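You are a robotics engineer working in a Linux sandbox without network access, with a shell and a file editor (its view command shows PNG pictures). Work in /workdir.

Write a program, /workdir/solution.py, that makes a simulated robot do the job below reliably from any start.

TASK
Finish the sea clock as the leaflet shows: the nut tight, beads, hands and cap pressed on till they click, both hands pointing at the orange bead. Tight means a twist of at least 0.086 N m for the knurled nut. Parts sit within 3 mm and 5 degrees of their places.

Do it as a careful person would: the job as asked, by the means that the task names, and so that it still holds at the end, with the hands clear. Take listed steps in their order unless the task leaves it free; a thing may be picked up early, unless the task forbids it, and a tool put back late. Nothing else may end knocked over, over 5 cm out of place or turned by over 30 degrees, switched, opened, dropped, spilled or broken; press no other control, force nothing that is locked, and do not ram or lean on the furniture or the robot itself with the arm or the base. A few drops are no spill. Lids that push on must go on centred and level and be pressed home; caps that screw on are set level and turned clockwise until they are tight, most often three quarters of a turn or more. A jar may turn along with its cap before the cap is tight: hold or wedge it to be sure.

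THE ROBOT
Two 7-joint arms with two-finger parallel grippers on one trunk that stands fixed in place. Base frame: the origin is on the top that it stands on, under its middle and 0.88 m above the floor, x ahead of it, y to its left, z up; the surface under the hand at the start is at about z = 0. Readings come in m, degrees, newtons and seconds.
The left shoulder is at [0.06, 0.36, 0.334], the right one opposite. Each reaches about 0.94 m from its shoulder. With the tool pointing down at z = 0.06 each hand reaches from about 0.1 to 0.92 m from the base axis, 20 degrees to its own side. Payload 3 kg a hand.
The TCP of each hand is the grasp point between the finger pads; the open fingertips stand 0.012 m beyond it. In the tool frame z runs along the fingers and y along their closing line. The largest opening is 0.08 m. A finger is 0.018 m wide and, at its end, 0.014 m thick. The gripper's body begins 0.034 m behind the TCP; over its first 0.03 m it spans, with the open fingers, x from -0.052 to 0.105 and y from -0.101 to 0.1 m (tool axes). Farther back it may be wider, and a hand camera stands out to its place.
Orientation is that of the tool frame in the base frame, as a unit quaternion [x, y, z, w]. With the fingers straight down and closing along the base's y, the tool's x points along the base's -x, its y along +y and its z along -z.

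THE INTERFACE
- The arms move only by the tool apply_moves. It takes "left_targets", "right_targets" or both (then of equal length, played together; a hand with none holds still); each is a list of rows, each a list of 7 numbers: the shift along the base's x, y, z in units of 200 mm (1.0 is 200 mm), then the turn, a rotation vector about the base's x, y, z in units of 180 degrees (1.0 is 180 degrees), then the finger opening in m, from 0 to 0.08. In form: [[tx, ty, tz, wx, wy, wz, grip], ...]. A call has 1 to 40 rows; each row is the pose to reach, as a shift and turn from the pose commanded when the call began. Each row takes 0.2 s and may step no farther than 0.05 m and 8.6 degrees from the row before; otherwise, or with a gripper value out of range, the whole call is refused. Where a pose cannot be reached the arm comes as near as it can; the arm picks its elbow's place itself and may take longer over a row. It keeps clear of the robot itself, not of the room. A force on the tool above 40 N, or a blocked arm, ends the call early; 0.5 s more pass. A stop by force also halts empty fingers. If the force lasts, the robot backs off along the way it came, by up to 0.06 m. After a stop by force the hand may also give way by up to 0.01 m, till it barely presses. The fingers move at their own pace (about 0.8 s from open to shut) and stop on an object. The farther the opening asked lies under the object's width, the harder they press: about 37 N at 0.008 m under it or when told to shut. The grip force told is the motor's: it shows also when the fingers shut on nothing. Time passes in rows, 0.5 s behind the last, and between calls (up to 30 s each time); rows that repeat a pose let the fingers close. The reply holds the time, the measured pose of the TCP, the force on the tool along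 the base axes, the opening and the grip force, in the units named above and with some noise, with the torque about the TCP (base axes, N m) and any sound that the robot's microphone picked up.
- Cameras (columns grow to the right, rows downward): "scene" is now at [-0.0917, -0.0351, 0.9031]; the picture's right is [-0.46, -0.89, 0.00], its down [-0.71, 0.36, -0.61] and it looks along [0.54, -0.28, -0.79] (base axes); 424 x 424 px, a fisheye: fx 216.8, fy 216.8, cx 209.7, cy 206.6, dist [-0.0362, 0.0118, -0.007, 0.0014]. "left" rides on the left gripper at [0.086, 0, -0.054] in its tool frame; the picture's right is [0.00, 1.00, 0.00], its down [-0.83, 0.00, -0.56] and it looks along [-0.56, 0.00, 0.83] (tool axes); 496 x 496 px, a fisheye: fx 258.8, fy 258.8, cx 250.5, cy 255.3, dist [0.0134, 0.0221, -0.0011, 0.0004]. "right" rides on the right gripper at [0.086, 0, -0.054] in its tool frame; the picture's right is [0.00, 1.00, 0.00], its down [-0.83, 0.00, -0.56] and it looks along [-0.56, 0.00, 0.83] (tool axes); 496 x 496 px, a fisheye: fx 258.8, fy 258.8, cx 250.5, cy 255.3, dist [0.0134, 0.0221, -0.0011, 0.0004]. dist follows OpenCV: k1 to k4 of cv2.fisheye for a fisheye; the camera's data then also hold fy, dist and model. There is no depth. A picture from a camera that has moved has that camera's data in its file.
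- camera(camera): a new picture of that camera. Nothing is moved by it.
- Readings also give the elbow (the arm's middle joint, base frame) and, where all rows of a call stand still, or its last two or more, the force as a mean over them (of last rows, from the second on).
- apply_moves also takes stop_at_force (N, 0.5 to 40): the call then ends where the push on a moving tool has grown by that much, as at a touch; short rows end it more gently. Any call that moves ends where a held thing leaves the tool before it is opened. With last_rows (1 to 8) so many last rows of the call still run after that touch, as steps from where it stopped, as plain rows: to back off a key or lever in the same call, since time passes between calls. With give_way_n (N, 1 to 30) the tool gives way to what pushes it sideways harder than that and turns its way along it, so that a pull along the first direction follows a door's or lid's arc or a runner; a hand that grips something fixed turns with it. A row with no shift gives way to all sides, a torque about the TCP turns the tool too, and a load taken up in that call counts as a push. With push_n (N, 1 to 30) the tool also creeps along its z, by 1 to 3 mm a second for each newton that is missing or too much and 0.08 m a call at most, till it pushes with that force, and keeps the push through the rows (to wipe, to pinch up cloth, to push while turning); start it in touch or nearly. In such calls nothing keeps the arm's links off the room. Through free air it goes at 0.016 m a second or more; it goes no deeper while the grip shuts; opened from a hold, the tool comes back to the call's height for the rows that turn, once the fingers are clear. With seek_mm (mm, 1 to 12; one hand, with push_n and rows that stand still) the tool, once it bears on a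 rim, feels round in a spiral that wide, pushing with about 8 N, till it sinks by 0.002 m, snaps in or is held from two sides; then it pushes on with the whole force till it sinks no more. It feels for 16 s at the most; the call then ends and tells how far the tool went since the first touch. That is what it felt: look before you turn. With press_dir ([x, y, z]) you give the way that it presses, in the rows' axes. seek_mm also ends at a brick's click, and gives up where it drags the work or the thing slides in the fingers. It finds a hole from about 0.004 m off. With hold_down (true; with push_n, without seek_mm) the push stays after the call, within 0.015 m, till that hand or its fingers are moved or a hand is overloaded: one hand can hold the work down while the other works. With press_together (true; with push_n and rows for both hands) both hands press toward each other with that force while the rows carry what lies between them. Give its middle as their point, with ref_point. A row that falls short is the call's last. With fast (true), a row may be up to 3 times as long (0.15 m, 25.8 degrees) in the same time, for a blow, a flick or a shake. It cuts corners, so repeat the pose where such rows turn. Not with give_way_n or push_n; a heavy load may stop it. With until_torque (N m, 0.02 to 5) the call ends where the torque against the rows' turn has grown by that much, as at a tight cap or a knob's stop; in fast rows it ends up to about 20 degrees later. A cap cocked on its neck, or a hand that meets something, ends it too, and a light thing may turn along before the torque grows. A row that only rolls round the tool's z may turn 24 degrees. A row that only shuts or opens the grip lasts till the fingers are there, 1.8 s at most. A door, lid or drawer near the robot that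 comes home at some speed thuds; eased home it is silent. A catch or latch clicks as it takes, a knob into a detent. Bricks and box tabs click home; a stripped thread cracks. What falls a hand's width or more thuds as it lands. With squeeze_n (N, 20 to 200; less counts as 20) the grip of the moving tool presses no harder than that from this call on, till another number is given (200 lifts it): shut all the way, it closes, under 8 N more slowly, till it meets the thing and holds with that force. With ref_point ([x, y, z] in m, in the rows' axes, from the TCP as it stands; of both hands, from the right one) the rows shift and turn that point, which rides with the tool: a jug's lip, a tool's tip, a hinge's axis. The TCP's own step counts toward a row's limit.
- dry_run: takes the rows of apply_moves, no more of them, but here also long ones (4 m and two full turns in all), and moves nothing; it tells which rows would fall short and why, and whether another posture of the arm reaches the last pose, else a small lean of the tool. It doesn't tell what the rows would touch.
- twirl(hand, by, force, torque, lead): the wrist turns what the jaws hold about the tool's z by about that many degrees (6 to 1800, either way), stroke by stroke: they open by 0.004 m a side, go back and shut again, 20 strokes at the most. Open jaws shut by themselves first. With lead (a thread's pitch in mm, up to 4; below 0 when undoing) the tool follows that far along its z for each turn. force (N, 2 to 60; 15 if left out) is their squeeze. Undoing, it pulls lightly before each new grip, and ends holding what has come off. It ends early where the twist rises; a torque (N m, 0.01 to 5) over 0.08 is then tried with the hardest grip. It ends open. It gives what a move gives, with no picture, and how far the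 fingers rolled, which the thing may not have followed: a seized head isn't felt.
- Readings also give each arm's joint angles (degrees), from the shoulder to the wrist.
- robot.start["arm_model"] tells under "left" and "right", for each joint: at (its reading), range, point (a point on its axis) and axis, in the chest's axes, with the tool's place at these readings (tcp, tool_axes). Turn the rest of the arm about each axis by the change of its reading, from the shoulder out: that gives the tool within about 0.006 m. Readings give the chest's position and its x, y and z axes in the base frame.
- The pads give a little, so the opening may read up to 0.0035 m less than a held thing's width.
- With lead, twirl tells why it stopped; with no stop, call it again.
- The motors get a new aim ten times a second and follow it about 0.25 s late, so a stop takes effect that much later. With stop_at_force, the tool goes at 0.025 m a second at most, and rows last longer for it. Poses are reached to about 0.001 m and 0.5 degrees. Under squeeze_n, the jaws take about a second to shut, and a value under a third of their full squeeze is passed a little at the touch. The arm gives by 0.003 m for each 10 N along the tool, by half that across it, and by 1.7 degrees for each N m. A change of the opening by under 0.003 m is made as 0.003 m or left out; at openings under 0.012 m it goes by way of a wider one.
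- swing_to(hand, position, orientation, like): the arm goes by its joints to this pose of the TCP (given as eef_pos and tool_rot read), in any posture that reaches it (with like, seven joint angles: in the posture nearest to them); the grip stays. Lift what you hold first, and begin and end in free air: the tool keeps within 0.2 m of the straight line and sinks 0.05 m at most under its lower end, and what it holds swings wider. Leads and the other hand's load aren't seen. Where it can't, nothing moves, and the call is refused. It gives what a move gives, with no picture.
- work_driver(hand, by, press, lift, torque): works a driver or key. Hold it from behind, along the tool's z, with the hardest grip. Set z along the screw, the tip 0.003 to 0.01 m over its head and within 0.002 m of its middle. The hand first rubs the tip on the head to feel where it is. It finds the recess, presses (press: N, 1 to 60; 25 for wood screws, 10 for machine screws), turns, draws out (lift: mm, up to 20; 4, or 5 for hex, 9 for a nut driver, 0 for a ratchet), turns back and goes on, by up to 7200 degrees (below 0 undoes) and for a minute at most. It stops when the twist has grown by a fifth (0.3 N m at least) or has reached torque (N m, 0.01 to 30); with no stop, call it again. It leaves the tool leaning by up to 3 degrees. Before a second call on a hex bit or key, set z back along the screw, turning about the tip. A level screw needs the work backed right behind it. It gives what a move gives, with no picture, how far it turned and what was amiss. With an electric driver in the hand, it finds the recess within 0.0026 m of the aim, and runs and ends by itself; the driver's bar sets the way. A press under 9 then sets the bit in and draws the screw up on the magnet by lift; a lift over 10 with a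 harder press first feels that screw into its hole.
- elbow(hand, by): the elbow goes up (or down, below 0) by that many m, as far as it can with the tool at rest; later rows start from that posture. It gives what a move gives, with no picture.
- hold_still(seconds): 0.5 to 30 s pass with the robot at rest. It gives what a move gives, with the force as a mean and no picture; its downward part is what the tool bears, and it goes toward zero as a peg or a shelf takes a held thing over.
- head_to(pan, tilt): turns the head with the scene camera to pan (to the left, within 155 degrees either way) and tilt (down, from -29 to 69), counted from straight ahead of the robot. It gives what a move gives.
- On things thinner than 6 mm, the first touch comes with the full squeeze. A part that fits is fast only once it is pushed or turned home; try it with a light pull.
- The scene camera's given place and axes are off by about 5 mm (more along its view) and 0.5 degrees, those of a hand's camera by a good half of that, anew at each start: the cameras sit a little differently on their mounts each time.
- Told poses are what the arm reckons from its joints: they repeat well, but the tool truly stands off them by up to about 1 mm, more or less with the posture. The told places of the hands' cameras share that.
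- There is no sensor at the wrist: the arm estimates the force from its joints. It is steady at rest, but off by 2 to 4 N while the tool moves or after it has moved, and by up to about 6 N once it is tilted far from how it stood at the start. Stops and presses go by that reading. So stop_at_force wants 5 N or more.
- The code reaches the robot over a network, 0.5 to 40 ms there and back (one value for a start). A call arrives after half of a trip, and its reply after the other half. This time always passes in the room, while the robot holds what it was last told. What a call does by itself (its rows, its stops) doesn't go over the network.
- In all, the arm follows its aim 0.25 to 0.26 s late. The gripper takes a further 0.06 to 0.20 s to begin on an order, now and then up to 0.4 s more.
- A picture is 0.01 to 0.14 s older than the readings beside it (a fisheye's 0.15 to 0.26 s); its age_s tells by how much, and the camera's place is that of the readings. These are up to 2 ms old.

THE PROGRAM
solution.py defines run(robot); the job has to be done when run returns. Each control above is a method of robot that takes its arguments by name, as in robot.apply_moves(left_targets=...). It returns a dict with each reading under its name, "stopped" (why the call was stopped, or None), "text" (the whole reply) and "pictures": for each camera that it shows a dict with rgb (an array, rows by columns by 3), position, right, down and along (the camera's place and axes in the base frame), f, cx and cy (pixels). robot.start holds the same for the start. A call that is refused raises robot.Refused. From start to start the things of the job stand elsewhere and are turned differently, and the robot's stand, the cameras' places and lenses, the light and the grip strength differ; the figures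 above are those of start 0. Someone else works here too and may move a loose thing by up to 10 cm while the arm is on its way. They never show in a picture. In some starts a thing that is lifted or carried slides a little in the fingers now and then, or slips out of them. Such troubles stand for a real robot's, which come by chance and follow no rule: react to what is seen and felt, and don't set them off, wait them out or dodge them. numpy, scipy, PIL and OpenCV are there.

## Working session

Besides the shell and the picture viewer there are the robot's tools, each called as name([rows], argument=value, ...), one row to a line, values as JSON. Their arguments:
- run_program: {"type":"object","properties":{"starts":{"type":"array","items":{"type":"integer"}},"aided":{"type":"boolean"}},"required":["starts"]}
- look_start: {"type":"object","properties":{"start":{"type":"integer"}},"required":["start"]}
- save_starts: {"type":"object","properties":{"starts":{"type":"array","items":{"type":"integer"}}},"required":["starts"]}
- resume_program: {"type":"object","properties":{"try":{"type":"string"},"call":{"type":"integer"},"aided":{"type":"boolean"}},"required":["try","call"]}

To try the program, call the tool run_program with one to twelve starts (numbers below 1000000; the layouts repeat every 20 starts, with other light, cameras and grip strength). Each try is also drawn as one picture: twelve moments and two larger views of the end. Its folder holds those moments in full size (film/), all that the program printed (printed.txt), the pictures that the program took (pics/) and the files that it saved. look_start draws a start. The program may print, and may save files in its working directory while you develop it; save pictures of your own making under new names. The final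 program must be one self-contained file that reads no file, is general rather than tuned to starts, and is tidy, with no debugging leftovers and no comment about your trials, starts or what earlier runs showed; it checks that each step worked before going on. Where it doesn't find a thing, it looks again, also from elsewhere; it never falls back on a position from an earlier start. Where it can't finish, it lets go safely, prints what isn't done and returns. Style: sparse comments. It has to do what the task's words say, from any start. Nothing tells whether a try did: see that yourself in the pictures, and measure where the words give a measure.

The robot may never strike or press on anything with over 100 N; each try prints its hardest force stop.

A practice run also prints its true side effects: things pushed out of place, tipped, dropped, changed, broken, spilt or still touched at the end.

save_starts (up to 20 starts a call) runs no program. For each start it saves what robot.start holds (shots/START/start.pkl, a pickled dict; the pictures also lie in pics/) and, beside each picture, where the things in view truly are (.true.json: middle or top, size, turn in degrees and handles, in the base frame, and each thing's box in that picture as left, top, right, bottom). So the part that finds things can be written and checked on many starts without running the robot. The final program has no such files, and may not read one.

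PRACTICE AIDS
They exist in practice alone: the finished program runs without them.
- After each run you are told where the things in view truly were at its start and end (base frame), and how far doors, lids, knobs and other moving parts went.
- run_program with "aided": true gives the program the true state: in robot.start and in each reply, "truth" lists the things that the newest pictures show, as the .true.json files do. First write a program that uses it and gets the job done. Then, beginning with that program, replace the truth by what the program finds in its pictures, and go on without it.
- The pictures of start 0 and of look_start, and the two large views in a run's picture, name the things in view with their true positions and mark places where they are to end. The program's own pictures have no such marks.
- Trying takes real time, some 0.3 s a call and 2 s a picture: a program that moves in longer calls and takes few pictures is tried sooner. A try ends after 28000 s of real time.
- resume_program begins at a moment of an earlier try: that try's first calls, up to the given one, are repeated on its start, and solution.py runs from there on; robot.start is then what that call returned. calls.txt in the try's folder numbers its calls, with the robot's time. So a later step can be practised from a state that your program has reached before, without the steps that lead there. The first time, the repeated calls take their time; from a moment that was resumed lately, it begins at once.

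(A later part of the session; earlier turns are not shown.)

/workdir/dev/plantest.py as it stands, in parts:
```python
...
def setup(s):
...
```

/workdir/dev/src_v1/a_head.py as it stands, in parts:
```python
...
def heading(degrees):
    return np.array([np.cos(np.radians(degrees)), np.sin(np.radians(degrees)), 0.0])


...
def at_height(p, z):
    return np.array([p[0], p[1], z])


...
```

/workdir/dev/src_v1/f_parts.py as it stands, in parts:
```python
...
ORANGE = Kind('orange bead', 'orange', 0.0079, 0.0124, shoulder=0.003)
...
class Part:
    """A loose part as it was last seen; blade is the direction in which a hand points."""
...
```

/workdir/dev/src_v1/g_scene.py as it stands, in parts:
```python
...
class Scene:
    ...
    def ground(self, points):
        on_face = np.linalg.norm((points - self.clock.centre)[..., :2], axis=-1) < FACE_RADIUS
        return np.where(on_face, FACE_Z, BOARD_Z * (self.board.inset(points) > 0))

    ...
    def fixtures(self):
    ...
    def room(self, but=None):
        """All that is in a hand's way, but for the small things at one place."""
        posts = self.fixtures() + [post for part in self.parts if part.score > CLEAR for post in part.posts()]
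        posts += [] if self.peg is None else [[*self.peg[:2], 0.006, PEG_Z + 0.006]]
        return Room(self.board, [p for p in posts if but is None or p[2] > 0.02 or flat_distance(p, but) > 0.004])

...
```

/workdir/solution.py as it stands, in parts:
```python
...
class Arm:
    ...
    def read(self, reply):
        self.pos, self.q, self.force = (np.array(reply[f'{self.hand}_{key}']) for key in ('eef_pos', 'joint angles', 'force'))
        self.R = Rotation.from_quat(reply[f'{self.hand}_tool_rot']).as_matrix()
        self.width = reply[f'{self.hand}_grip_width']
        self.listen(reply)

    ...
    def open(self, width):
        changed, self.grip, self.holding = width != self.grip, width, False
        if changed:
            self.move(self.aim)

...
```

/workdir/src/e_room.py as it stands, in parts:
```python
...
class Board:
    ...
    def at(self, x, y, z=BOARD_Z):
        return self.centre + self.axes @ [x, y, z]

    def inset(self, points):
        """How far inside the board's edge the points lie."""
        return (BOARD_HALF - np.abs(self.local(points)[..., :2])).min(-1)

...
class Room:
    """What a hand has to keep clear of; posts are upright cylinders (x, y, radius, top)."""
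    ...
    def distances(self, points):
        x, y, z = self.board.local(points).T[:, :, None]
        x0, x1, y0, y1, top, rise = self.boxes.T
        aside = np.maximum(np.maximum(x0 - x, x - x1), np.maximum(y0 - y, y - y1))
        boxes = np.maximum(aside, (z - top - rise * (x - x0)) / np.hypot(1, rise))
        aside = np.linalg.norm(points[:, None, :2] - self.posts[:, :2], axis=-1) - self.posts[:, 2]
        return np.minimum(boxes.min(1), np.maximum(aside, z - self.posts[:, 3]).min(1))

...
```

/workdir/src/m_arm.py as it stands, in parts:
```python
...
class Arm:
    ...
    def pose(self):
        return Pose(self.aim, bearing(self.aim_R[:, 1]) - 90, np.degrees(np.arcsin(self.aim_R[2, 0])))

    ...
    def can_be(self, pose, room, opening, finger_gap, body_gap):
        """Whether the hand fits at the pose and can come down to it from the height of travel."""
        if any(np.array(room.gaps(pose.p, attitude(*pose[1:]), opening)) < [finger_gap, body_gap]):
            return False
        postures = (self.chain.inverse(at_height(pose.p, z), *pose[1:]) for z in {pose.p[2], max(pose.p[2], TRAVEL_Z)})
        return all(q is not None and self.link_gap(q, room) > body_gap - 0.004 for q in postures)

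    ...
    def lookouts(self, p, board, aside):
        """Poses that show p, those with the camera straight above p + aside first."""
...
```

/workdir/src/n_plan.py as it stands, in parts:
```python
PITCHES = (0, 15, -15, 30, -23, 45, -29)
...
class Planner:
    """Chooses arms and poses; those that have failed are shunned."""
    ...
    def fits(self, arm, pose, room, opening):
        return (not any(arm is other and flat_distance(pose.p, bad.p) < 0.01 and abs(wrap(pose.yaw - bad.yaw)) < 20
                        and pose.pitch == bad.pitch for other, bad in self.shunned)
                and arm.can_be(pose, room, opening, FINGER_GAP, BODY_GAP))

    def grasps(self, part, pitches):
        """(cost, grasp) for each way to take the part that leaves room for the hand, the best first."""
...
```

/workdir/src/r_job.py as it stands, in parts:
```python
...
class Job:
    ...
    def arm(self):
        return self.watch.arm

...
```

```bash
cd /workdir; cat > dev/wheremap.py <<'E'
import sys; sys.path.insert(0,'/workdir/dev')
import lib
from plantest import *
s=int(sys.argv[1]); side=sys.argv[2]
if len(sys.argv)>3:
    lib.BENCH_BOXES=np.array([
    [0.105, 1.0, -0.30, 0.19, 0.01, 1.45],
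    [-0.008, 1.0, 0.387, 1.0, 0.028, 0.0],
    [-0.115, 1.0, 0.425, 1.0, 0.028, 0.0],
    [0.02, 1.0, 0.41, 1.0, 0.4, 0.0],
    [0.035, 1.0, -1.0, -0.295, 0.105, 0.0],
    [0.005, 1.0, -1.0, -0.36, 0.05, 0.0],
    [0.21, 1.0, -1.0, 1.0, 1.0, 0.0],
    [-0.28, 1.0, 0.59, 1.0, 1.0, 0.0]])
W,sc=setup(s); P=Planner(W); sc.parts=[]; B=sc.board
xs=np.arange(0.19,-0.21,-0.02); ys={'l':np.arange(0.43,0.16,-0.02),'r':np.arange(-0.23,-0.42,-0.02),'m':np.arange(0.15,-0.22,-0.04)}[side]
print('      '+' '.join('%3d'%round(y*100) for y in ys))
for x in xs:
    row='%5.2f '%x
    for y in ys:
        p=B.at(x,y,0); g=float(sc.ground(p))
        if B.inset(p)>0.03: row+='  b '; continue
        part=Part(ORANGE,1,at_height(p,g+0.0079),heading(40)); room=sc.room()
        if Room(B,sc.fixtures()).distances(at_height(p,g+0.008)[None])[0]<=0.003: row+='  # '; continue
        look=any(arm.can_be(pose,room,0.08,0.014,0.014) for arm in W.arms for pose in arm.lookouts(part.centre,B,(0,0,0))[::3])
        G=P.grasps(part,PITCHES); ok=None
        for c,gr in G[::max(1,len(G)//150)]:
            if any(P.fits(a,gr.pose,room,gr.opening) for a in W.arms): ok=gr; break
        row+=('%3s'%('X' if ok is None else '.' if ok.pose.pitch==0 else ok.pose.pitch))+(' ' if look else '?')
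    print(row,flush=True)
E
(timeout 560 python3 dev/wheremap.py 0 l > /tmp/m1.txt &  timeout 560 python3 dev/wheremap.py 0 l new > /tmp/m2.txt; wait); paste /tmp/m1.txt /tmp/m2.txt
```

```text
       43  41  39  37  35  33  31  29  27  25  23  21  19  17	       43  41  39  37  35  33  31  29  27  25  23  21  19  17
 0.19   #   #   #   #   X   X   X   #   #   #   #   #   #   # 	 0.19   #   #   #   X   X   X   X   #   #   #   #   #   #   # 
 0.17   #   #   #   #   X   X   X   #   #   #   #   #   #   # 	 0.17   #   #   #   X   X   X   X   #   #   #   #   #   #   # 
 0.15   #   #   #   #   X   X   X   #   #   #   #   #   #   # 	 0.15   #   #   #   X   X   X   X   #   #   #   #   #   #   # 
 0.13   #   #   #   #   X   X   X   #   #   #   #   #   #   # 	 0.13   #   #   #   X   X   X   X   #   #   #   #   #   #   # 
 0.11   #   #   #   #   X   X   X   X   X   #   #   X   #   # 	 0.11   #   #   #   X   X   X   X   X   X   #   #   X   #   # 
 0.09   #   #   #   # -15   X   X -29 -15 -29 -29 -29 -23 -23 	 0.09   #   #   # -23 -15   X   X -29 -15 -29 -29 -29 -23 -23 
 0.07   #   #   #   # -15  15   . -29  30 -29 -29 -23 -23  30 	 0.07   #   #   # -23  30  15   . -29  30 -29 -29 -23 -23  30 
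 0.05   #   #   #   # -23 -23   . -23 -23   b   b   b   b   b 	 0.05   #   #   # -23 -23  30   .  30 -23   b   b   b   b   b 
 0.03   #   #   #   # -15 -15   . -23 -15   b   b   b   b   b 	 0.03   #   #   # -23 -15  30   . -23 -15   b   b   b   b   b 
 0.01   #   #   #   # -15   .   .   .   .   b   b   b   b   b 	 0.01   #   #   # -23 -15   .   .   .   .   b   b   b   b   b 
-0.01   #   #   #   # -23   .  15   .   .   b   b   b   b   b 	-0.01   #   #   # -15 -23   .  15   .   .   b   b   b   b   b 
-0.03   #   #   #   # -23  15  15  15  15   b   b   b   b   b 	-0.03   #   X   X   X  30  30  15  15  15   b   b   b   b   b 
-0.05   #   #   #   #  30 -23 -15 -15   .   b   b   b   b   b 	-0.05   #   X   X   X  30  30  30 -15   .   b   b   b   b   b 
-0.07   #   #   #   #   X -23  30 -15  30   b   b   b   b   b 	-0.07   #   X   X   X  30 -23  30 -15  30   b   b   b   b   b 
-0.09   #   #   #   #   X -29 -29 -23 -15   .   .   .   .   . 	-0.09   #   X   X   X -29 -29 -29 -23 -15   .   .   .   .   . 
-0.11   #   #   #   #   X   X -29 -29 -23  30  30  30  15   . 	-0.11   #   X   X   X   X   X -29 -29 -23  30  30  30  15   . 
-0.13   #   #   #   #   #   #   X   X -29 -23 -15   .   .   . 	-0.13   X   #   #   #   #   #   X   X -29 -23 -15   .   .   . 
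-0.15   #   #   #   #   #   #   #   X   X -23 -15   .   .  30 	-0.15   #   #   #   #   #   #   #   X   X -23 -15   .   .  30 
-0.17   #   #   #   #   #   #   #   #   X  45  45  45  30  30 	-0.17   #   #   #   #   #   #   #   #   X  45  45  45  30  30 
-0.19   #   #   #   #   #   #   #   #   X   X  45  45  45 -29 	-0.19   #   #   #   #   #   #   #   #   X   X  45  45  45 -29 
```

```bash
cd /workdir; (timeout 560 python3 dev/wheremap.py 12 l new > /tmp/m1.txt &  timeout 560 python3 dev/wheremap.py 9 l new > /tmp/m2.txt; wait); paste /tmp/m1.txt /tmp/m2.txt; (timeout 260 python3 dev/wheremap.py 0 r new > /tmp/m1.txt &  timeout 260 python3 dev/wheremap.py 0 m new > /tmp/m2.txt; wait); paste /tmp/m1.txt /tmp/m2.txt
```

```text
       43  41  39  37  35  33  31  29  27  25  23  21  19  17	       43  41  39  37  35  33  31  29  27  25  23  21  19  17
 0.19   #   #   #   X?  X   X   X   #   #   #   #   #   #   # 	 0.19   #   #   #   X   X   X   X   #   #   #   #   #   #   # 
 0.17   #   #   #   X   X   X   X   #   #   #   #   #   #   # 	 0.17   #   #   #   X   X   X   X   #   #   #   #   #   #   # 
 0.15   #   #   #   X   X   X   X   #   #   #   #   #   #   # 	 0.15   #   #   #   X   X   X   X   #   #   #   #   #   #   # 
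 0.13   #   #   #   X   X   X   X   #   #   #   #   #   #   # 	 0.13   #   #   #   X   X   X   X   #   #   #   #   #   #   # 
 0.11   #   #   #   X   X   X   X   X   X   #   #   X   #   # 	 0.11   #   #   #   X   X   X   X   X   X   #   #   X   #   # 
 0.09   #   #   # -23 -15   X   X -15 -23 -29 -29 -29 -23  30 	 0.09   #   #   # -23 -15   X   X -29 -29 -29 -29 -29 -23 -23 
 0.07   #   #   # -23  30  15   . -29  30 -29 -29 -23 -23 -23 	 0.07   #   #   # -23  30  15   . -29  30 -29 -29 -23 -23  30 
 0.05   #   #   # -23 -23 -23   .  30 -23   b   b   b   b   b 	 0.05   #   #   # -23 -23  30   .  30 -23   b   b   b   b   b 
 0.03   #   #   # -23 -15  15   . -23 -15   b   b   b   b   b 	 0.03   #   #   # -23 -15  30   . -23 -15   b   b   b   b   b 
 0.01   #   #   # -23 -15   . -15   .   .   b   b   b   b   b 	 0.01   #   #   # -23 -15   .   .   .   .   b   b   b   b   b 
-0.01   #   #   #  30  30  30  30   .   .   b   b   b   b   b 	-0.01   #   #   # -15   .   . -15   .   .   b   b   b   b   b 
-0.03   #   X   X   X  30  30  30  15  15   b   b   b   b   b 	-0.03   #   X   X  30   .   . -15   .   .   b   b   b   b   b 
-0.05   #   X   X   X   X  30  30 -15 -23   b   b   b   b   b 	-0.05   #   X  45  45  30  30  15  15   .   b   b   b   b   b 
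-0.07   #   X   X   X   X  30   X -23 -23   b   b   b   b   b 	-0.07   #   X   X  45 -15 -15  30   .   .   b   b   b   b   b 
-0.09   #   X   X   X   X -29   X  45 -29 -29 -23 -15   .   . 	-0.09   #   X   X -29 -23 -15 -15   .   .   .   .   .   .   . 
-0.11   #   X?  X   X   X   X   X   X   X -29 -23  30  30  30 	-0.11   #   X   X   X -29 -23 -23 -15  30  30  15  15   .  15 
-0.13   X?  X?  X   X   #   #   #   #   X   X -29 -23 -15   . 	-0.13   #   #   #   X   X -29 -23 -15   .   .   .   . -15 -23 
-0.15   X?  X   #   #   #   #   #   #   #   #   X -29 -23 -15 	-0.15   #   #   #   #   #   X -29 -23 -15   .   .  30  15 -15 
-0.17   X?  #   #   #   #   #   #   #   #   #   #   X  45  45 	-0.17   #   #   #   #   #   #   X  45  45  30  30  30 -15  15 
-0.19   X?  #   #   #   #   #   #   #   #   #   #   X  45  45 	-0.19   #   #   #   #   #   #   X  45  45  45  45  30 -29  30 
      -23 -25 -27 -29 -31 -33 -35 -37 -39 -41	       15  11   7   3  -1  -5  -9 -13 -17 -21
 0.19   #   #   #   #   #   #   #   #   #   # 	 0.19   #   #   #   #   #   #   #   #   #   # 
 0.17   #   #   #   #   #   #   #   #   #   # 	 0.17   #   #   #   #   #   #   #   #   #   # 
 0.15   #   #   #   #   #   #   #   #   #   # 	 0.15   #   #   #   #   #   #   #   #   #   # 
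 0.13   #   #   #   #   #   #   #   #   #   # 	 0.13   #   #   #   #   #   #   #   #   #   # 
 0.11   #   #   #   #   #   #   #   #   #   # 	 0.11   #   #   #   #   #   #   #   #   #   # 
 0.09  45   X   X   #   #   #   #   #   #   # 	 0.09 -15 -15 -15 -15 -15 -15 -15 -15 -15  45 
 0.07  45  45   X   #   #   #   #   #   #   # 	 0.07  15  15  15   X  15  15  15 -15 -15 -29 
 0.05   b   b  45   #   #   #   #   #   #   # 	 0.05   b   b   b   b   b   b   b   b   b   b 
 0.03   b   b  30   #   X   X   X   #   #   # 	 0.03   b   b   b   b   b   b   b   b   b   b 
 0.01   b   b -23   #   X   X   X   #   #   # 	 0.01   b   b   b   b   b   b   b   b   b   b 
-0.01   b   b -15   #   X   X   X   X   X   X?	-0.01   b   b   b   b   b   b   b   b   b   b 
-0.03   b   b  15   #   X   X   X   X   X?  X?	-0.03   b   b   b   b   b   b   b   b   b   b 
-0.05   b   b -15   #   X   X   X   X?  X   X?	-0.05   b   b   b   b   b   b   b   b   b   b 
-0.07   b   b -15   #   X   X   X   X   X   X 	-0.07   b   b   b   b   b   b   b   b   b   b 
-0.09   . -15 -15   # -29 -29   X   X   X   X 	-0.09   .   .   .  15   .   .   .   .   .   . 
-0.11  30 -23 -29 -29   X   X   X   X   X   X 	-0.11   . -23   .   X   X   .  15   .  15  30 
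-0.13 -23 -29   X   X   #   #   #   #   #   X 	-0.13  15  15   .   .   .   .  15  30   . -15 
-0.15 -29   X   X   #   #   #   #   #   #   # 	-0.15 -15  15   .   .   .   .  15  15   . -23 
-0.17 -29   X   #   #   #   #   #   #   #   # 	-0.17 -15 -15 -23   .  30  30  30  30  30 -23 
-0.19   X   X   #   #   #   #   #   #   #   # 	-0.19 -23  30 -23  45  45  30 -23 -29  45  45 
```

```bash
cd /workdir; md5sum solution.py; python3 - <<'E'
import glob,re,numpy as np
SH={9:-0.05,10:0.3,17:0.05,3:0.05,12:0.05}
n=0
for f in sorted(glob.glob('runs/*/log.txt')):
    s=int(re.search(r'start(\d+)',f)[1]); L=open(f).read().split('\n'); last=None; wait=False
    n+= any(l.startswith('=========') and 'cap' in l for l in L)
    for l in L:
        m=re.match(r'PICK (\w+) ([a-z ]+) [\d.]+ \[([-\d., ]+)\]',l)
        if m:
            p=np.array(eval('['+m[3]+']'))-[285,-10+1000*SH.get(s%20,0),0]
            if wait: print(f[5:-8].ljust(14),last[0].ljust(12),last[1].round(),'->',m[2].ljust(12),p.round(),round(np.linalg.norm((p-last[1])[:2]))); wait=False
            last=(m[2],p)
        if l.startswith('SETBACK') and 'no longer' in l: wait=True
    if wait: print(f[5:-8].ljust(14),last[0],last[1].round(),'-> never')
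print(n,'logs that reach the cap')
E
```

```text
b448ab10ceb4da315eb8f612346bc8eb  solution.py
032_start7     nut          [-29. 157.  14.] -> nut          [-42. 246.  14.] 90
033_start9     white bead   [-76. 255.  15.] -> white bead   [-41. 161.  15.] 100Traceback (most recent call last):
  File "<stdin>", line 14, in <module>
TypeError: 'NoneType' object is not subscriptable
```

```bash
cd /workdir; python3 - <<'E'
import glob,re,numpy as np
SH={9:-0.05,10:0.3,17:0.05,3:0.05,12:0.05}
n=0
for f in sorted(glob.glob('runs/*/log.txt')):
    s=int(re.search(r'start(\d+)',f)[1]); L=open(f).read().split('\n'); last=None; wait=False
    n+= any(l.startswith('=========') and 'cap' in l for l in L)
    for l in L:
        m=re.match(r'PICK (\w+) ([a-z ]+) [\d.]+ \[([-\d., ]+)\]',l)
        if m:
            p=np.array(eval('['+m[3]+']'))-[285,-10+1000*SH.get(s%20,0),0]
            if wait: print(f[5:-8].ljust(14),last[0].ljust(12),last[1].round(),'->',m[2].ljust(12),p.round(),round(np.linalg.norm((p-last[1])[:2]))); wait=False
            last=(m[2],p)
        if l.startswith('SETBACK') and 'no longer' in l and last: wait=True
    if wait: print(f[5:-8].ljust(14),last[0],last[1].round(),'-> never')
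print(n,'logs that reach the cap')
E
grep -H -E "no longer|not found|no arm" runs/0[4-6]*/printed.txt | awk -F: '{print $1,$2,$3}' | uniq -c | sed 's/runs.//; s/.printed.txt//' | tail -40
```

```text
032_start7     nut          [-29. 157.  14.] -> nut          [-42. 246.  14.] 90
033_start9     white bead   [-76. 255.  15.] -> white bead   [-41. 161.  15.] 100
039_start22    white bead   [-48. 226.  15.] -> white bead   [ 19. 223.  15.] 68
039_start24    nut          [ -8. 149.  14.] -> nut          [ 38. 227.  14.] 91
039_start25    orange bead  [ 63. 260.  15.] -> orange bead  [  6. 259.  15.] 56
039_start27    white bead   [-34. 155.  15.] -> white bead   [-86. 187.  15.] 61
039_start33    white bead   [-12. 259.  15.] -> white bead   [-36. 181.  15.] 81
039_start38    white bead   [ 43. 215.  15.] -> white bead   [-30. 194.  15.] 76
040_start40    short hand   [ -64. -162.   14.] -> short hand   [ -63. -162.   14.] 1
040_start40    cap          [ -41. -257.   15.] -> cap          [ -14. -207.   15.] 56
040_start50    white bead   [  59. -112.   15.] -> white bead   [ -21. -148.   15.] 89
042_start48    white bead   [-17. 185.  16.] -> white bead   [-18.  95.  16.] 90
042_start51    orange bead [ 76. 302.   8.] -> never
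042_start54    orange bead  [ 78. 278.  15.] -> orange bead  [ 15. 265.  15.] 64
042_start70    orange bead  [ 84. 270.  15.] -> orange bead  [ 17. 231.  15.] 77
043_start44    white bead   [-83. 204.  15.] -> white bead   [-74. 147.  15.] 58
043_start46    white bead   [ 88. 177.  15.] -> white bead   [ 40. 248.  15.] 86
043_start59    long hand    [ -18. -174.   14.] -> long hand    [ -72. -128.   14.] 71
044_start6     orange bead  [ 68. 254.  15.] -> orange bead  [ 24. 181.  15.] 86
044_start79    orange bead  [ 40. 267.  15.] -> orange bead  [-15. 248.  15.] 58
046_start60    short hand   [ -63. -163.   14.] -> short hand   [ -62. -163.   14.] 1
046_start62    long hand    [  13. -185.   14.] -> long hand    [  26. -125.   14.] 61
046_start67    short hand   [ -38. -111.   14.] -> short hand   [  32. -124.   14.] 71
046_start69    orange bead  [ 41. 280.  15.] -> orange bead  [ -4. 242.  15.] 59
046_start78    nut          [-12. 116.  14.] -> nut          [ 32. 174.  14.] 73
056_start124   white bead   [-82. 204.  15.] -> white bead   [-29. 146.  15.] 78
056_start134   cap          [-103. -228.   15.] -> cap          [ -48. -168.   15.] 81
056_start137   white bead   [ 47. 206.  15.] -> white bead   [-67. 237.  15.] 118
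056_start150   white bead   [ 61. -89.  15.] -> white bead   [  -7. -114.   15.] 73
56 logs that reach the cap
      1 040_start40 short hand  it is no longer there
      1 040_start40 cap  it is no longer there
      1 040_start50 white bead at 6 o'clock  it is no longer there
      3 040_start50 white bead at 9 o'clock  it was not found
      1 042_start48 white bead at 9 o'clock  it is no longer there
      1 042_start51 orange bead at 12 o'clock  it is no longer there
      4 042_start51 orange bead at 12 o'clock  it was not found
      1 042_start54 orange bead at 12 o'clock  it is no longer there
      1 042_start70 orange bead at 12 o'clock  it is no longer there
      1 043_start44 white bead at 6 o'clock  it is no longer there
      1 043_start46 white bead at 9 o'clock  it is no longer there
      1 043_start59 long hand  it is no longer there
      1 044_start6 orange bead at 12 o'clock  it is no longer there
      1 044_start79 orange bead at 12 o'clock  it is no longer there
      1 046_start60 short hand  it is no longer there
      1 046_start62 long hand  it is no longer there
      1 046_start67 short hand  it is no longer there
      1 046_start69 orange bead at 12 o'clock  it is no longer there
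      1 046_start78 nut  it is no longer there
      1 047_start108 white bead at 3 o'clock  it is no longer there
     14 047_start110 nut  it is no longer there
      1 047_start115 white bead at 6 o'clock  it is no longer there
      1 047_start117 nut  it is no longer there
      1 047_start119 white bead at 9 o'clock  it is no longer there
      1 056_start124 white bead at 6 o'clock  it is no longer there
      1 056_start134 cap  it is no longer there
      1 056_start137 white bead at 3 o'clock  it is no longer there
      1 056_start150 white bead at 6 o'clock  it is no longer there
      1 057_start200 white bead at 3 o'clock  it is no longer there
      1 057_start200 short hand  it is no longer there
      1 057_start209 white bead at 9 o'clock  it is no longer there
      1 057_start210 washer  it is no longer there
      2 062_start401 washer  it was not found
      1 062_start403 white bead at 9 o'clock  it is no longer there
      1 062_start412 orange bead at 12 o'clock  it is no longer there
      4 062_start412 orange bead at 12 o'clock  it was not found
      1 062_start415 cap  it is no longer there
      1 062_start417 cap  it is no longer there
```

```bash
cd /workdir && md5sum solution.py dev/final_v3.py && wc -l src/* && cat src/r_job.py
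```

```text
b448ab10ceb4da315eb8f612346bc8eb  solution.py
b448ab10ceb4da315eb8f612346bc8eb  dev/final_v3.py
   64 src/a_head.py
   87 src/b_view.py
   44 src/c_chain.py
  118 src/d_clock.py
  115 src/e_room.py
  158 src/f_parts.py
  164 src/g_scene.py
  196 src/m_arm.py
  164 src/n_plan.py
  191 src/p_eyes.py
  311 src/r_job.py
 1612 total


LOOSE = {WASHER: 0.003, NUT: 0.006}  # m over its seat at which a part that is no push fit is let go
TWIST = 0.14  # N m


class Job:
    """Puts the parts on one by one; every action is followed by a look at what it did."""

    def __init__(self, robot):
        self.watch, self.refusal = Watch(robot), robot.Refused
        self.scene = self.planner = self.held = None
        self.brought, self.missed, self.unheard = False, [], []

    @property
    def arm(self):
        return self.watch.arm

    def go_over(self, pose):
        """Travels to above the pose and makes sure that the way down is in reach."""
        arm = self.arm
        above = pose._replace(p=at_height(pose.p, TRAVEL_Z))
        if not (arm.travel(above, self.scene.room()) and arm.can_follow(arm.rows(pose.p))):
            self.planner.shunned.append((arm, pose))
            raise Setback('the arm does not get there')

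    def pick(self, plan):
        self.watch.use(plan.arm)
        arm, grasp, scene = plan.arm, plan.grasp, self.scene
        part, p = grasp.part, grasp.pose.p
        log('PICK', arm.hand, part, np.round(p * 1000, 1), grasp.pose[1:], 'END', np.round(plan.end.p * 1000, 1), plan.end[1:])
        arm.open(grasp.opening)
        self.go_over(grasp.pose)
        arm.lift(p[2] + 0.036)
        view = arm.look()
        score, centre, _ = fit_part(part.kind, [view], part.centre, [part.ground], 0.004, part.axis[None])
        trust = np.array([0.5 * ramp(unit(view.eye - centre)[2], 0.5, 0.7), 1, 0]) * (score > CLEAR)
        log('NEAR', '%.2f' % score, np.round((centre - part.centre) @ turn(UP, grasp.pose.yaw) * 1000, 1), np.round(trust, 1))
        # Glare can hide a part from close by: one that is found again where it was missed is there.
        if part.score > CLEAR and score < 0.25 and all(flat_distance(part.centre, place) > 0.005 for place in self.missed):
            self.missed.append(part.centre)
            scene.parts = []
            raise Setback('it is no longer there')
        axes = turn(UP, grasp.pose.yaw)
        p = p + axes @ (trust * ((centre - part.centre) @ axes))
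        arm.move(p + 0.017 * UP)
        flat_washer = part.kind is WASHER and abs(part.ground - PEG_Z) > 0.002
        if arm.touch(p - 0.003 * flat_washer * UP, 7, 0.003) and arm.pos[2] > p[2] + 0.003:
            self.planner.shunned.append((arm, grasp.pose))
            scene.parts = []
            raise Setback('something is under the fingers')
        if not arm.shut(20 if part.kind is WASHER else 60):
            scene.pass_over(part)
            raise Setback('the fingers shut on nothing')
        self.held = grasp
        scene.parts.remove(part)
        if part.kind is WASHER and not flat_washer:
            scene.peg = part.centre
        arm.lift(TRAVEL_Z, step=0.01)

    def let_go(self):
        self.arm.open(self.held.opening)
        self.held = None
        self.arm.lift(TRAVEL_Z, step=0.01)

    def put_down(self, end):
        arm, grasp = self.arm, self.held
        self.go_over(end)
        arm.move(end.p + 0.016 * UP)
        arm.touch(end.p)
        centre = end.p + grasp.turned(*end[1:]) @ (grasp.part.centre - grasp.pose.p)
        self.let_go()
        blade = None if grasp.part.blade is None else grasp.turned(*end[1:]) @ grasp.part.blade
        self.scene.parts.append(Part(grasp.part.kind, 2.0, centre, UP, blade))

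    def fetch(self, seat):
        """Takes the seat's part, by way of the board where it has to be stood up or passed to the other arm."""
        for _ in range(10):
            part = self.watch.find(seat.kind)
            plan = self.planner.to_seat(part, seat)
            if plan:
                self.pick(plan)
                return plan.end
            plan = self.planner.to_board(part, seat)
            if plan:
                self.pick(plan)
                self.put_down(plan.end)
            else:
                self.scene.pass_over(part)
                if part.score > CLEAR:
                    raise Setback('no arm can take it where it lies')
        raise Setback('it does not come to stand upright')

    def place(self, seat):
        end, scene = self.fetch(seat), self.scene
        self.go_over(end)
        self.brought = True
        if not self.watch.track(self.arm.look()):
            self.watch.find_clock()
            self.go_over(self.held.bringing(seat.centre(scene.clock), *end[1:]))
        if seat.kind.blade:
            self.point_blade(seat)
        home = self.arm.aim + seat.centre(scene.clock) - self.held.carried(self.arm)
        self.arm.move(at_height(home, TRAVEL_Z))
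        self.arm.move(home + (seat.top - seat.rise + 0.003) * UP, step=0.012)
        self.lower(seat, home)

    def point_blade(self, seat):
        """Rolls the held hand about its hub until the blade points at twelve o'clock."""
        arm = self.arm
        for _ in range(3):
            view, hub = arm.look(), self.held.carried(arm)
            self.watch.track(view)
            noon = self.scene.clock.noon
            score, blade = fit_blade(seat.kind, [view], hub - BLADE_DROP * UP, [0], noon + np.arange(-60, 60, 3))
            off = wrap(bearing(blade) - noon)
            log('POINT %.2f %.1f' % (score, off))
            if score < 0.4:
                raise Setback('its blade does not show')
            if abs(off) > 0.5:
                arm.move(hub + turn(UP, -off) @ (arm.aim - hub), roll=-off, rate=5)
            if abs(off) < 3:
                return
        raise Setback('it does not follow the fingers')

    def lower(self, seat, home):
        """Feels the held part down its pin, presses it as hard as the grip safely can if it is a push fit, and lets go."""
        arm, loose = self.arm, home[2] + LOOSE.get(seat.kind, 0.0018)
        arm.touch(at_height(home, loose))
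        if seat.kind.blade and not arm.clicked:
            self.point_blade(seat)
        stuck = loose + (0.004 if seat.kind is NUT else 0.0015)
        for options in ({}, {'seek_mm': 3}, {'seek_mm': 3}):
            if arm.pos[2] > stuck:
                arm.push(**options)
        if not arm.clicked:
            if flat_distance(arm.pos, home) > 0.004:
                self.watch.track(arm.look(), 0.012, 12)
            astray = flat_distance(self.held.carried(arm), seat.foot(self.scene.clock)) > 0.006
            if astray or arm.pos[2] > max(stuck, home[2] + max(seat.top - seat.rise - 0.003, 0.004)):
                raise Setback('it does not find its pin')
        if seat.kind not in LOOSE and arm.pos[2] < stuck:
            arm.press(13, home[2] - 0.0018)
        self.let_go()

    def stand_over(self, seat, rise, opening, tips=False):
        """Goes above a part on its seat, with the clock fitted afresh; gives the grasp that would take it."""
        pitch, yaws = self.planner.stances(seat, tips)
        arm, scene = next(iter(yaws)), self.scene

        def grasp():
            part = Part(seat.kind, 1, seat.centre(scene.clock) + rise * UP)
            return Grasp(part, yaws[arm][0], pitch, tips * tip_shift(pitch), FACE_Z)

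        self.watch.use(arm)
        arm.open(opening)
        if flat_distance(arm.aim, grasp().pose.p) > 0.002 or np.abs(arm.aim_R - attitude(yaws[arm][0], pitch)).max() > 0.02:
            self.go_over(grasp().pose)
            if not self.watch.track(arm.look()):
                self.watch.find_clock()
                self.go_over(grasp().pose)
        arm.move(at_height(grasp().pose.p, TRAVEL_Z))
        return grasp()

    def take_again(self, seat, rise):
        grasp = self.stand_over(seat, rise, 2 * seat.kind.radius + 0.01)
        self.arm.move(grasp.pose.p + 0.016 * UP)
        self.arm.touch(grasp.pose.p, 7, 0.003)
        self.held = grasp
        if not self.arm.shut(60):
            raise Setback('the fingers shut on nothing')
        return grasp.pose.p - rise * UP

    def press(self, seat, rise, force):
        """Presses on the part with the fingertips, which straddle the spindle; tells whether it feels home."""
        grasp = self.stand_over(seat, rise, 0.012 if seat.kind is NUT else 0.008 if seat.kind.blade else 0.0, tips=True)
        top = seat.centre(self.scene.clock)[2] + seat.kind.height / 2 + tip_depth(grasp.pose.pitch)
        self.arm.move(at_height(grasp.pose.p, top + max(rise, 0.002) + 0.008), step=0.012)
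        self.arm.touch(at_height(grasp.pose.p, top - 0.002))
        felt = self.arm.press(force, top - 0.005)
        log('FELT', felt and round(1000 * (felt - top), 1))
        self.arm.lift(top + 0.003, step=0.001)
        self.arm.lift(TRAVEL_Z, step=0.008)
        return felt is not None and felt < top + 0.002

    def steady_clock(self):
        """Draws the clock by its nut until its pins are over the board, so that it does not tip when they are pressed on."""
        arm, scene = self.arm, self.scene
        clock = Clock(at_height(arm.pos, FACE_Z), scene.clock.noon)
        shift = scene.board.way_in(np.array([seat.foot(clock) for seat in SEATS]), 0.006)
        far = np.linalg.norm(shift)
        log('STEADY', np.round(shift * 1000, 1))
        if far > 0.003 and arm.shut(60):
            arm.touch(arm.aim + shift * min(1, 0.035 / far), 15, 0.003)
        scene.clock = Clock(at_height(arm.pos, FACE_Z), clock.noon)

    def screw(self, seat, rise):
        """Runs the nut down its thread and tightens it; tells whether it took the twist and sits on the washer."""
        self.take_again(seat, rise)
        for _ in range(8):
            if self.arm.twirl(900, torque=0.06)['stopped']:
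                break
        self.steady_clock()
        tight = 'torque' in (self.arm.twirl(24, torque=TWIST)['stopped'] or '')
        self.let_go()
        return tight and self.press(seat, 0.006, 8)

    def look_at_seat(self, seat):
        """How far the part stands over its seat, or None if it is not on its pin, and how far a hand points off."""
        scene, readings = self.scene, []
        for attempt in range(3):
            centre = seat.centre(scene.clock)
            if attempt or flat_distance(self.arm.aim, centre) > 0.01:
                view = self.watch.glance(centre, 0.085 * heading(scene.clock.noon + 90 + 120 * attempt))
            else:
                view = self.arm.look()
            if view and self.watch.track(view):
                rises = np.arange(seat.rise - 0.004, seat.top + 0.001, 0.0003)
                score, rise = fit_on_pin(seat.kind, view, seat.foot(scene.clock), rises)
                rise, off = rise - seat.rise, 0.0
                log('SEAT', seat, '%.2f' % score, np.round(rise * 1000, 1))
                if seat.kind.blade:
                    fit, blade = fit_blade(seat.kind, [view], seat.centre(scene.clock) + (rise - BLADE_DROP) * UP)
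                    score, off = min(score, fit), wrap(bearing(blade) - scene.clock.noon)
                    log('BLADE %.2f %.1f' % (fit, off))
                if score > 0.4:
                    if abs(off) < 2.5:
                        return rise, off
                    readings.append((rise, off))
            elif attempt:
                self.watch.find_clock()
        return sorted(readings, key=lambda reading: reading[1])[len(readings) // 2] if readings else (None, 0.0)

    def mount(self, seat):
        """Looks at the seat and does what is still wanting there; tells whether the part is known to be fast."""
        fast = upset = self.brought = False
        presses = 0
        for _ in range(20):
            try:
                if upset:
                    self.recover(seat)
                    upset = False
                rise, off = self.look_at_seat(seat) if self.brought else (None, 0.0)
                if rise is None:
                    fast, self.brought, presses = seat.kind is WASHER, False, 0
                    self.place(seat)
                elif abs(off) > 3 and not fast:
                    self.take_again(seat, rise)
                    self.held.part.blade = heading(self.scene.clock.noon + off)
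                    raise Setback('it sits askew')
                elif rise > {WASHER: 0.0025, NUT: 0.009}.get(seat.kind, 0.006):
                    self.lower(seat, self.take_again(seat, rise))
                elif abs(off) > 5:
                    raise Failed(f'it points {off:.0f} degrees off')
                elif fast or presses == 5:
                    return fast
                elif seat.kind is NUT:
                    fast = self.screw(seat, rise)
                else:
                    presses += 1
                    if presses % 2:
                        self.press(seat, rise, 29)
                    else:
                        self.lower(seat, self.take_again(seat, rise))
            except (Setback, self.refusal) as setback:
                print(f'{seat}: {setback}')
                log('SETBACK', seat, setback)
                upset = True
            for arm in self.watch.arms:
                fast, arm.clicked = fast or arm.clicked and seat.kind is not NUT, False
        raise Failed('it would not go on')

    def recover(self, seat):
        """Sets down what the hand holds and lifts the hand clear."""
        arm = self.arm
        if arm.holding:
            end = self.planner.lay_down(arm, self.held, self.held.pose.pitch, self.planner.free_spots(self.held.part, seat))
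            if end:
                self.put_down(end)
        elif self.held:
            self.scene.parts = []
        self.held = None
        arm.open(max(arm.grip, 0.03))
        arm.lift(max(arm.aim[2], TRAVEL_Z), step=0.012)

    def run(self):
        self.scene = self.watch.begin()
        self.planner = Planner(self.watch)
        while self.scene.to_do:
            log('=========', self.scene.to_do[0])
            if not self.mount(self.scene.to_do[0]):
                print(f'{self.scene.to_do[0]}: it is on its pin, but no click was heard')
                self.unheard.append(self.scene.to_do[0])
            self.scene.to_do.pop(0)

    def withdraw(self):
        if self.scene:
            if self.scene.to_do:
                self.recover(self.scene.to_do[0])
            self.arm.travel(self.arm.rest, self.scene.room())


def run(robot):
    job = Job(robot)
    for step in (job.run, job.withdraw):
        try:
            step()
        except Exception as trouble:
            print('Stopped:', trouble)
    to_do = job.unheard + job.scene.to_do if job.scene else SEATS
    print('Not done: ' + ', '.join(map(str, to_do)) if to_do else 'The clock is finished.')
```

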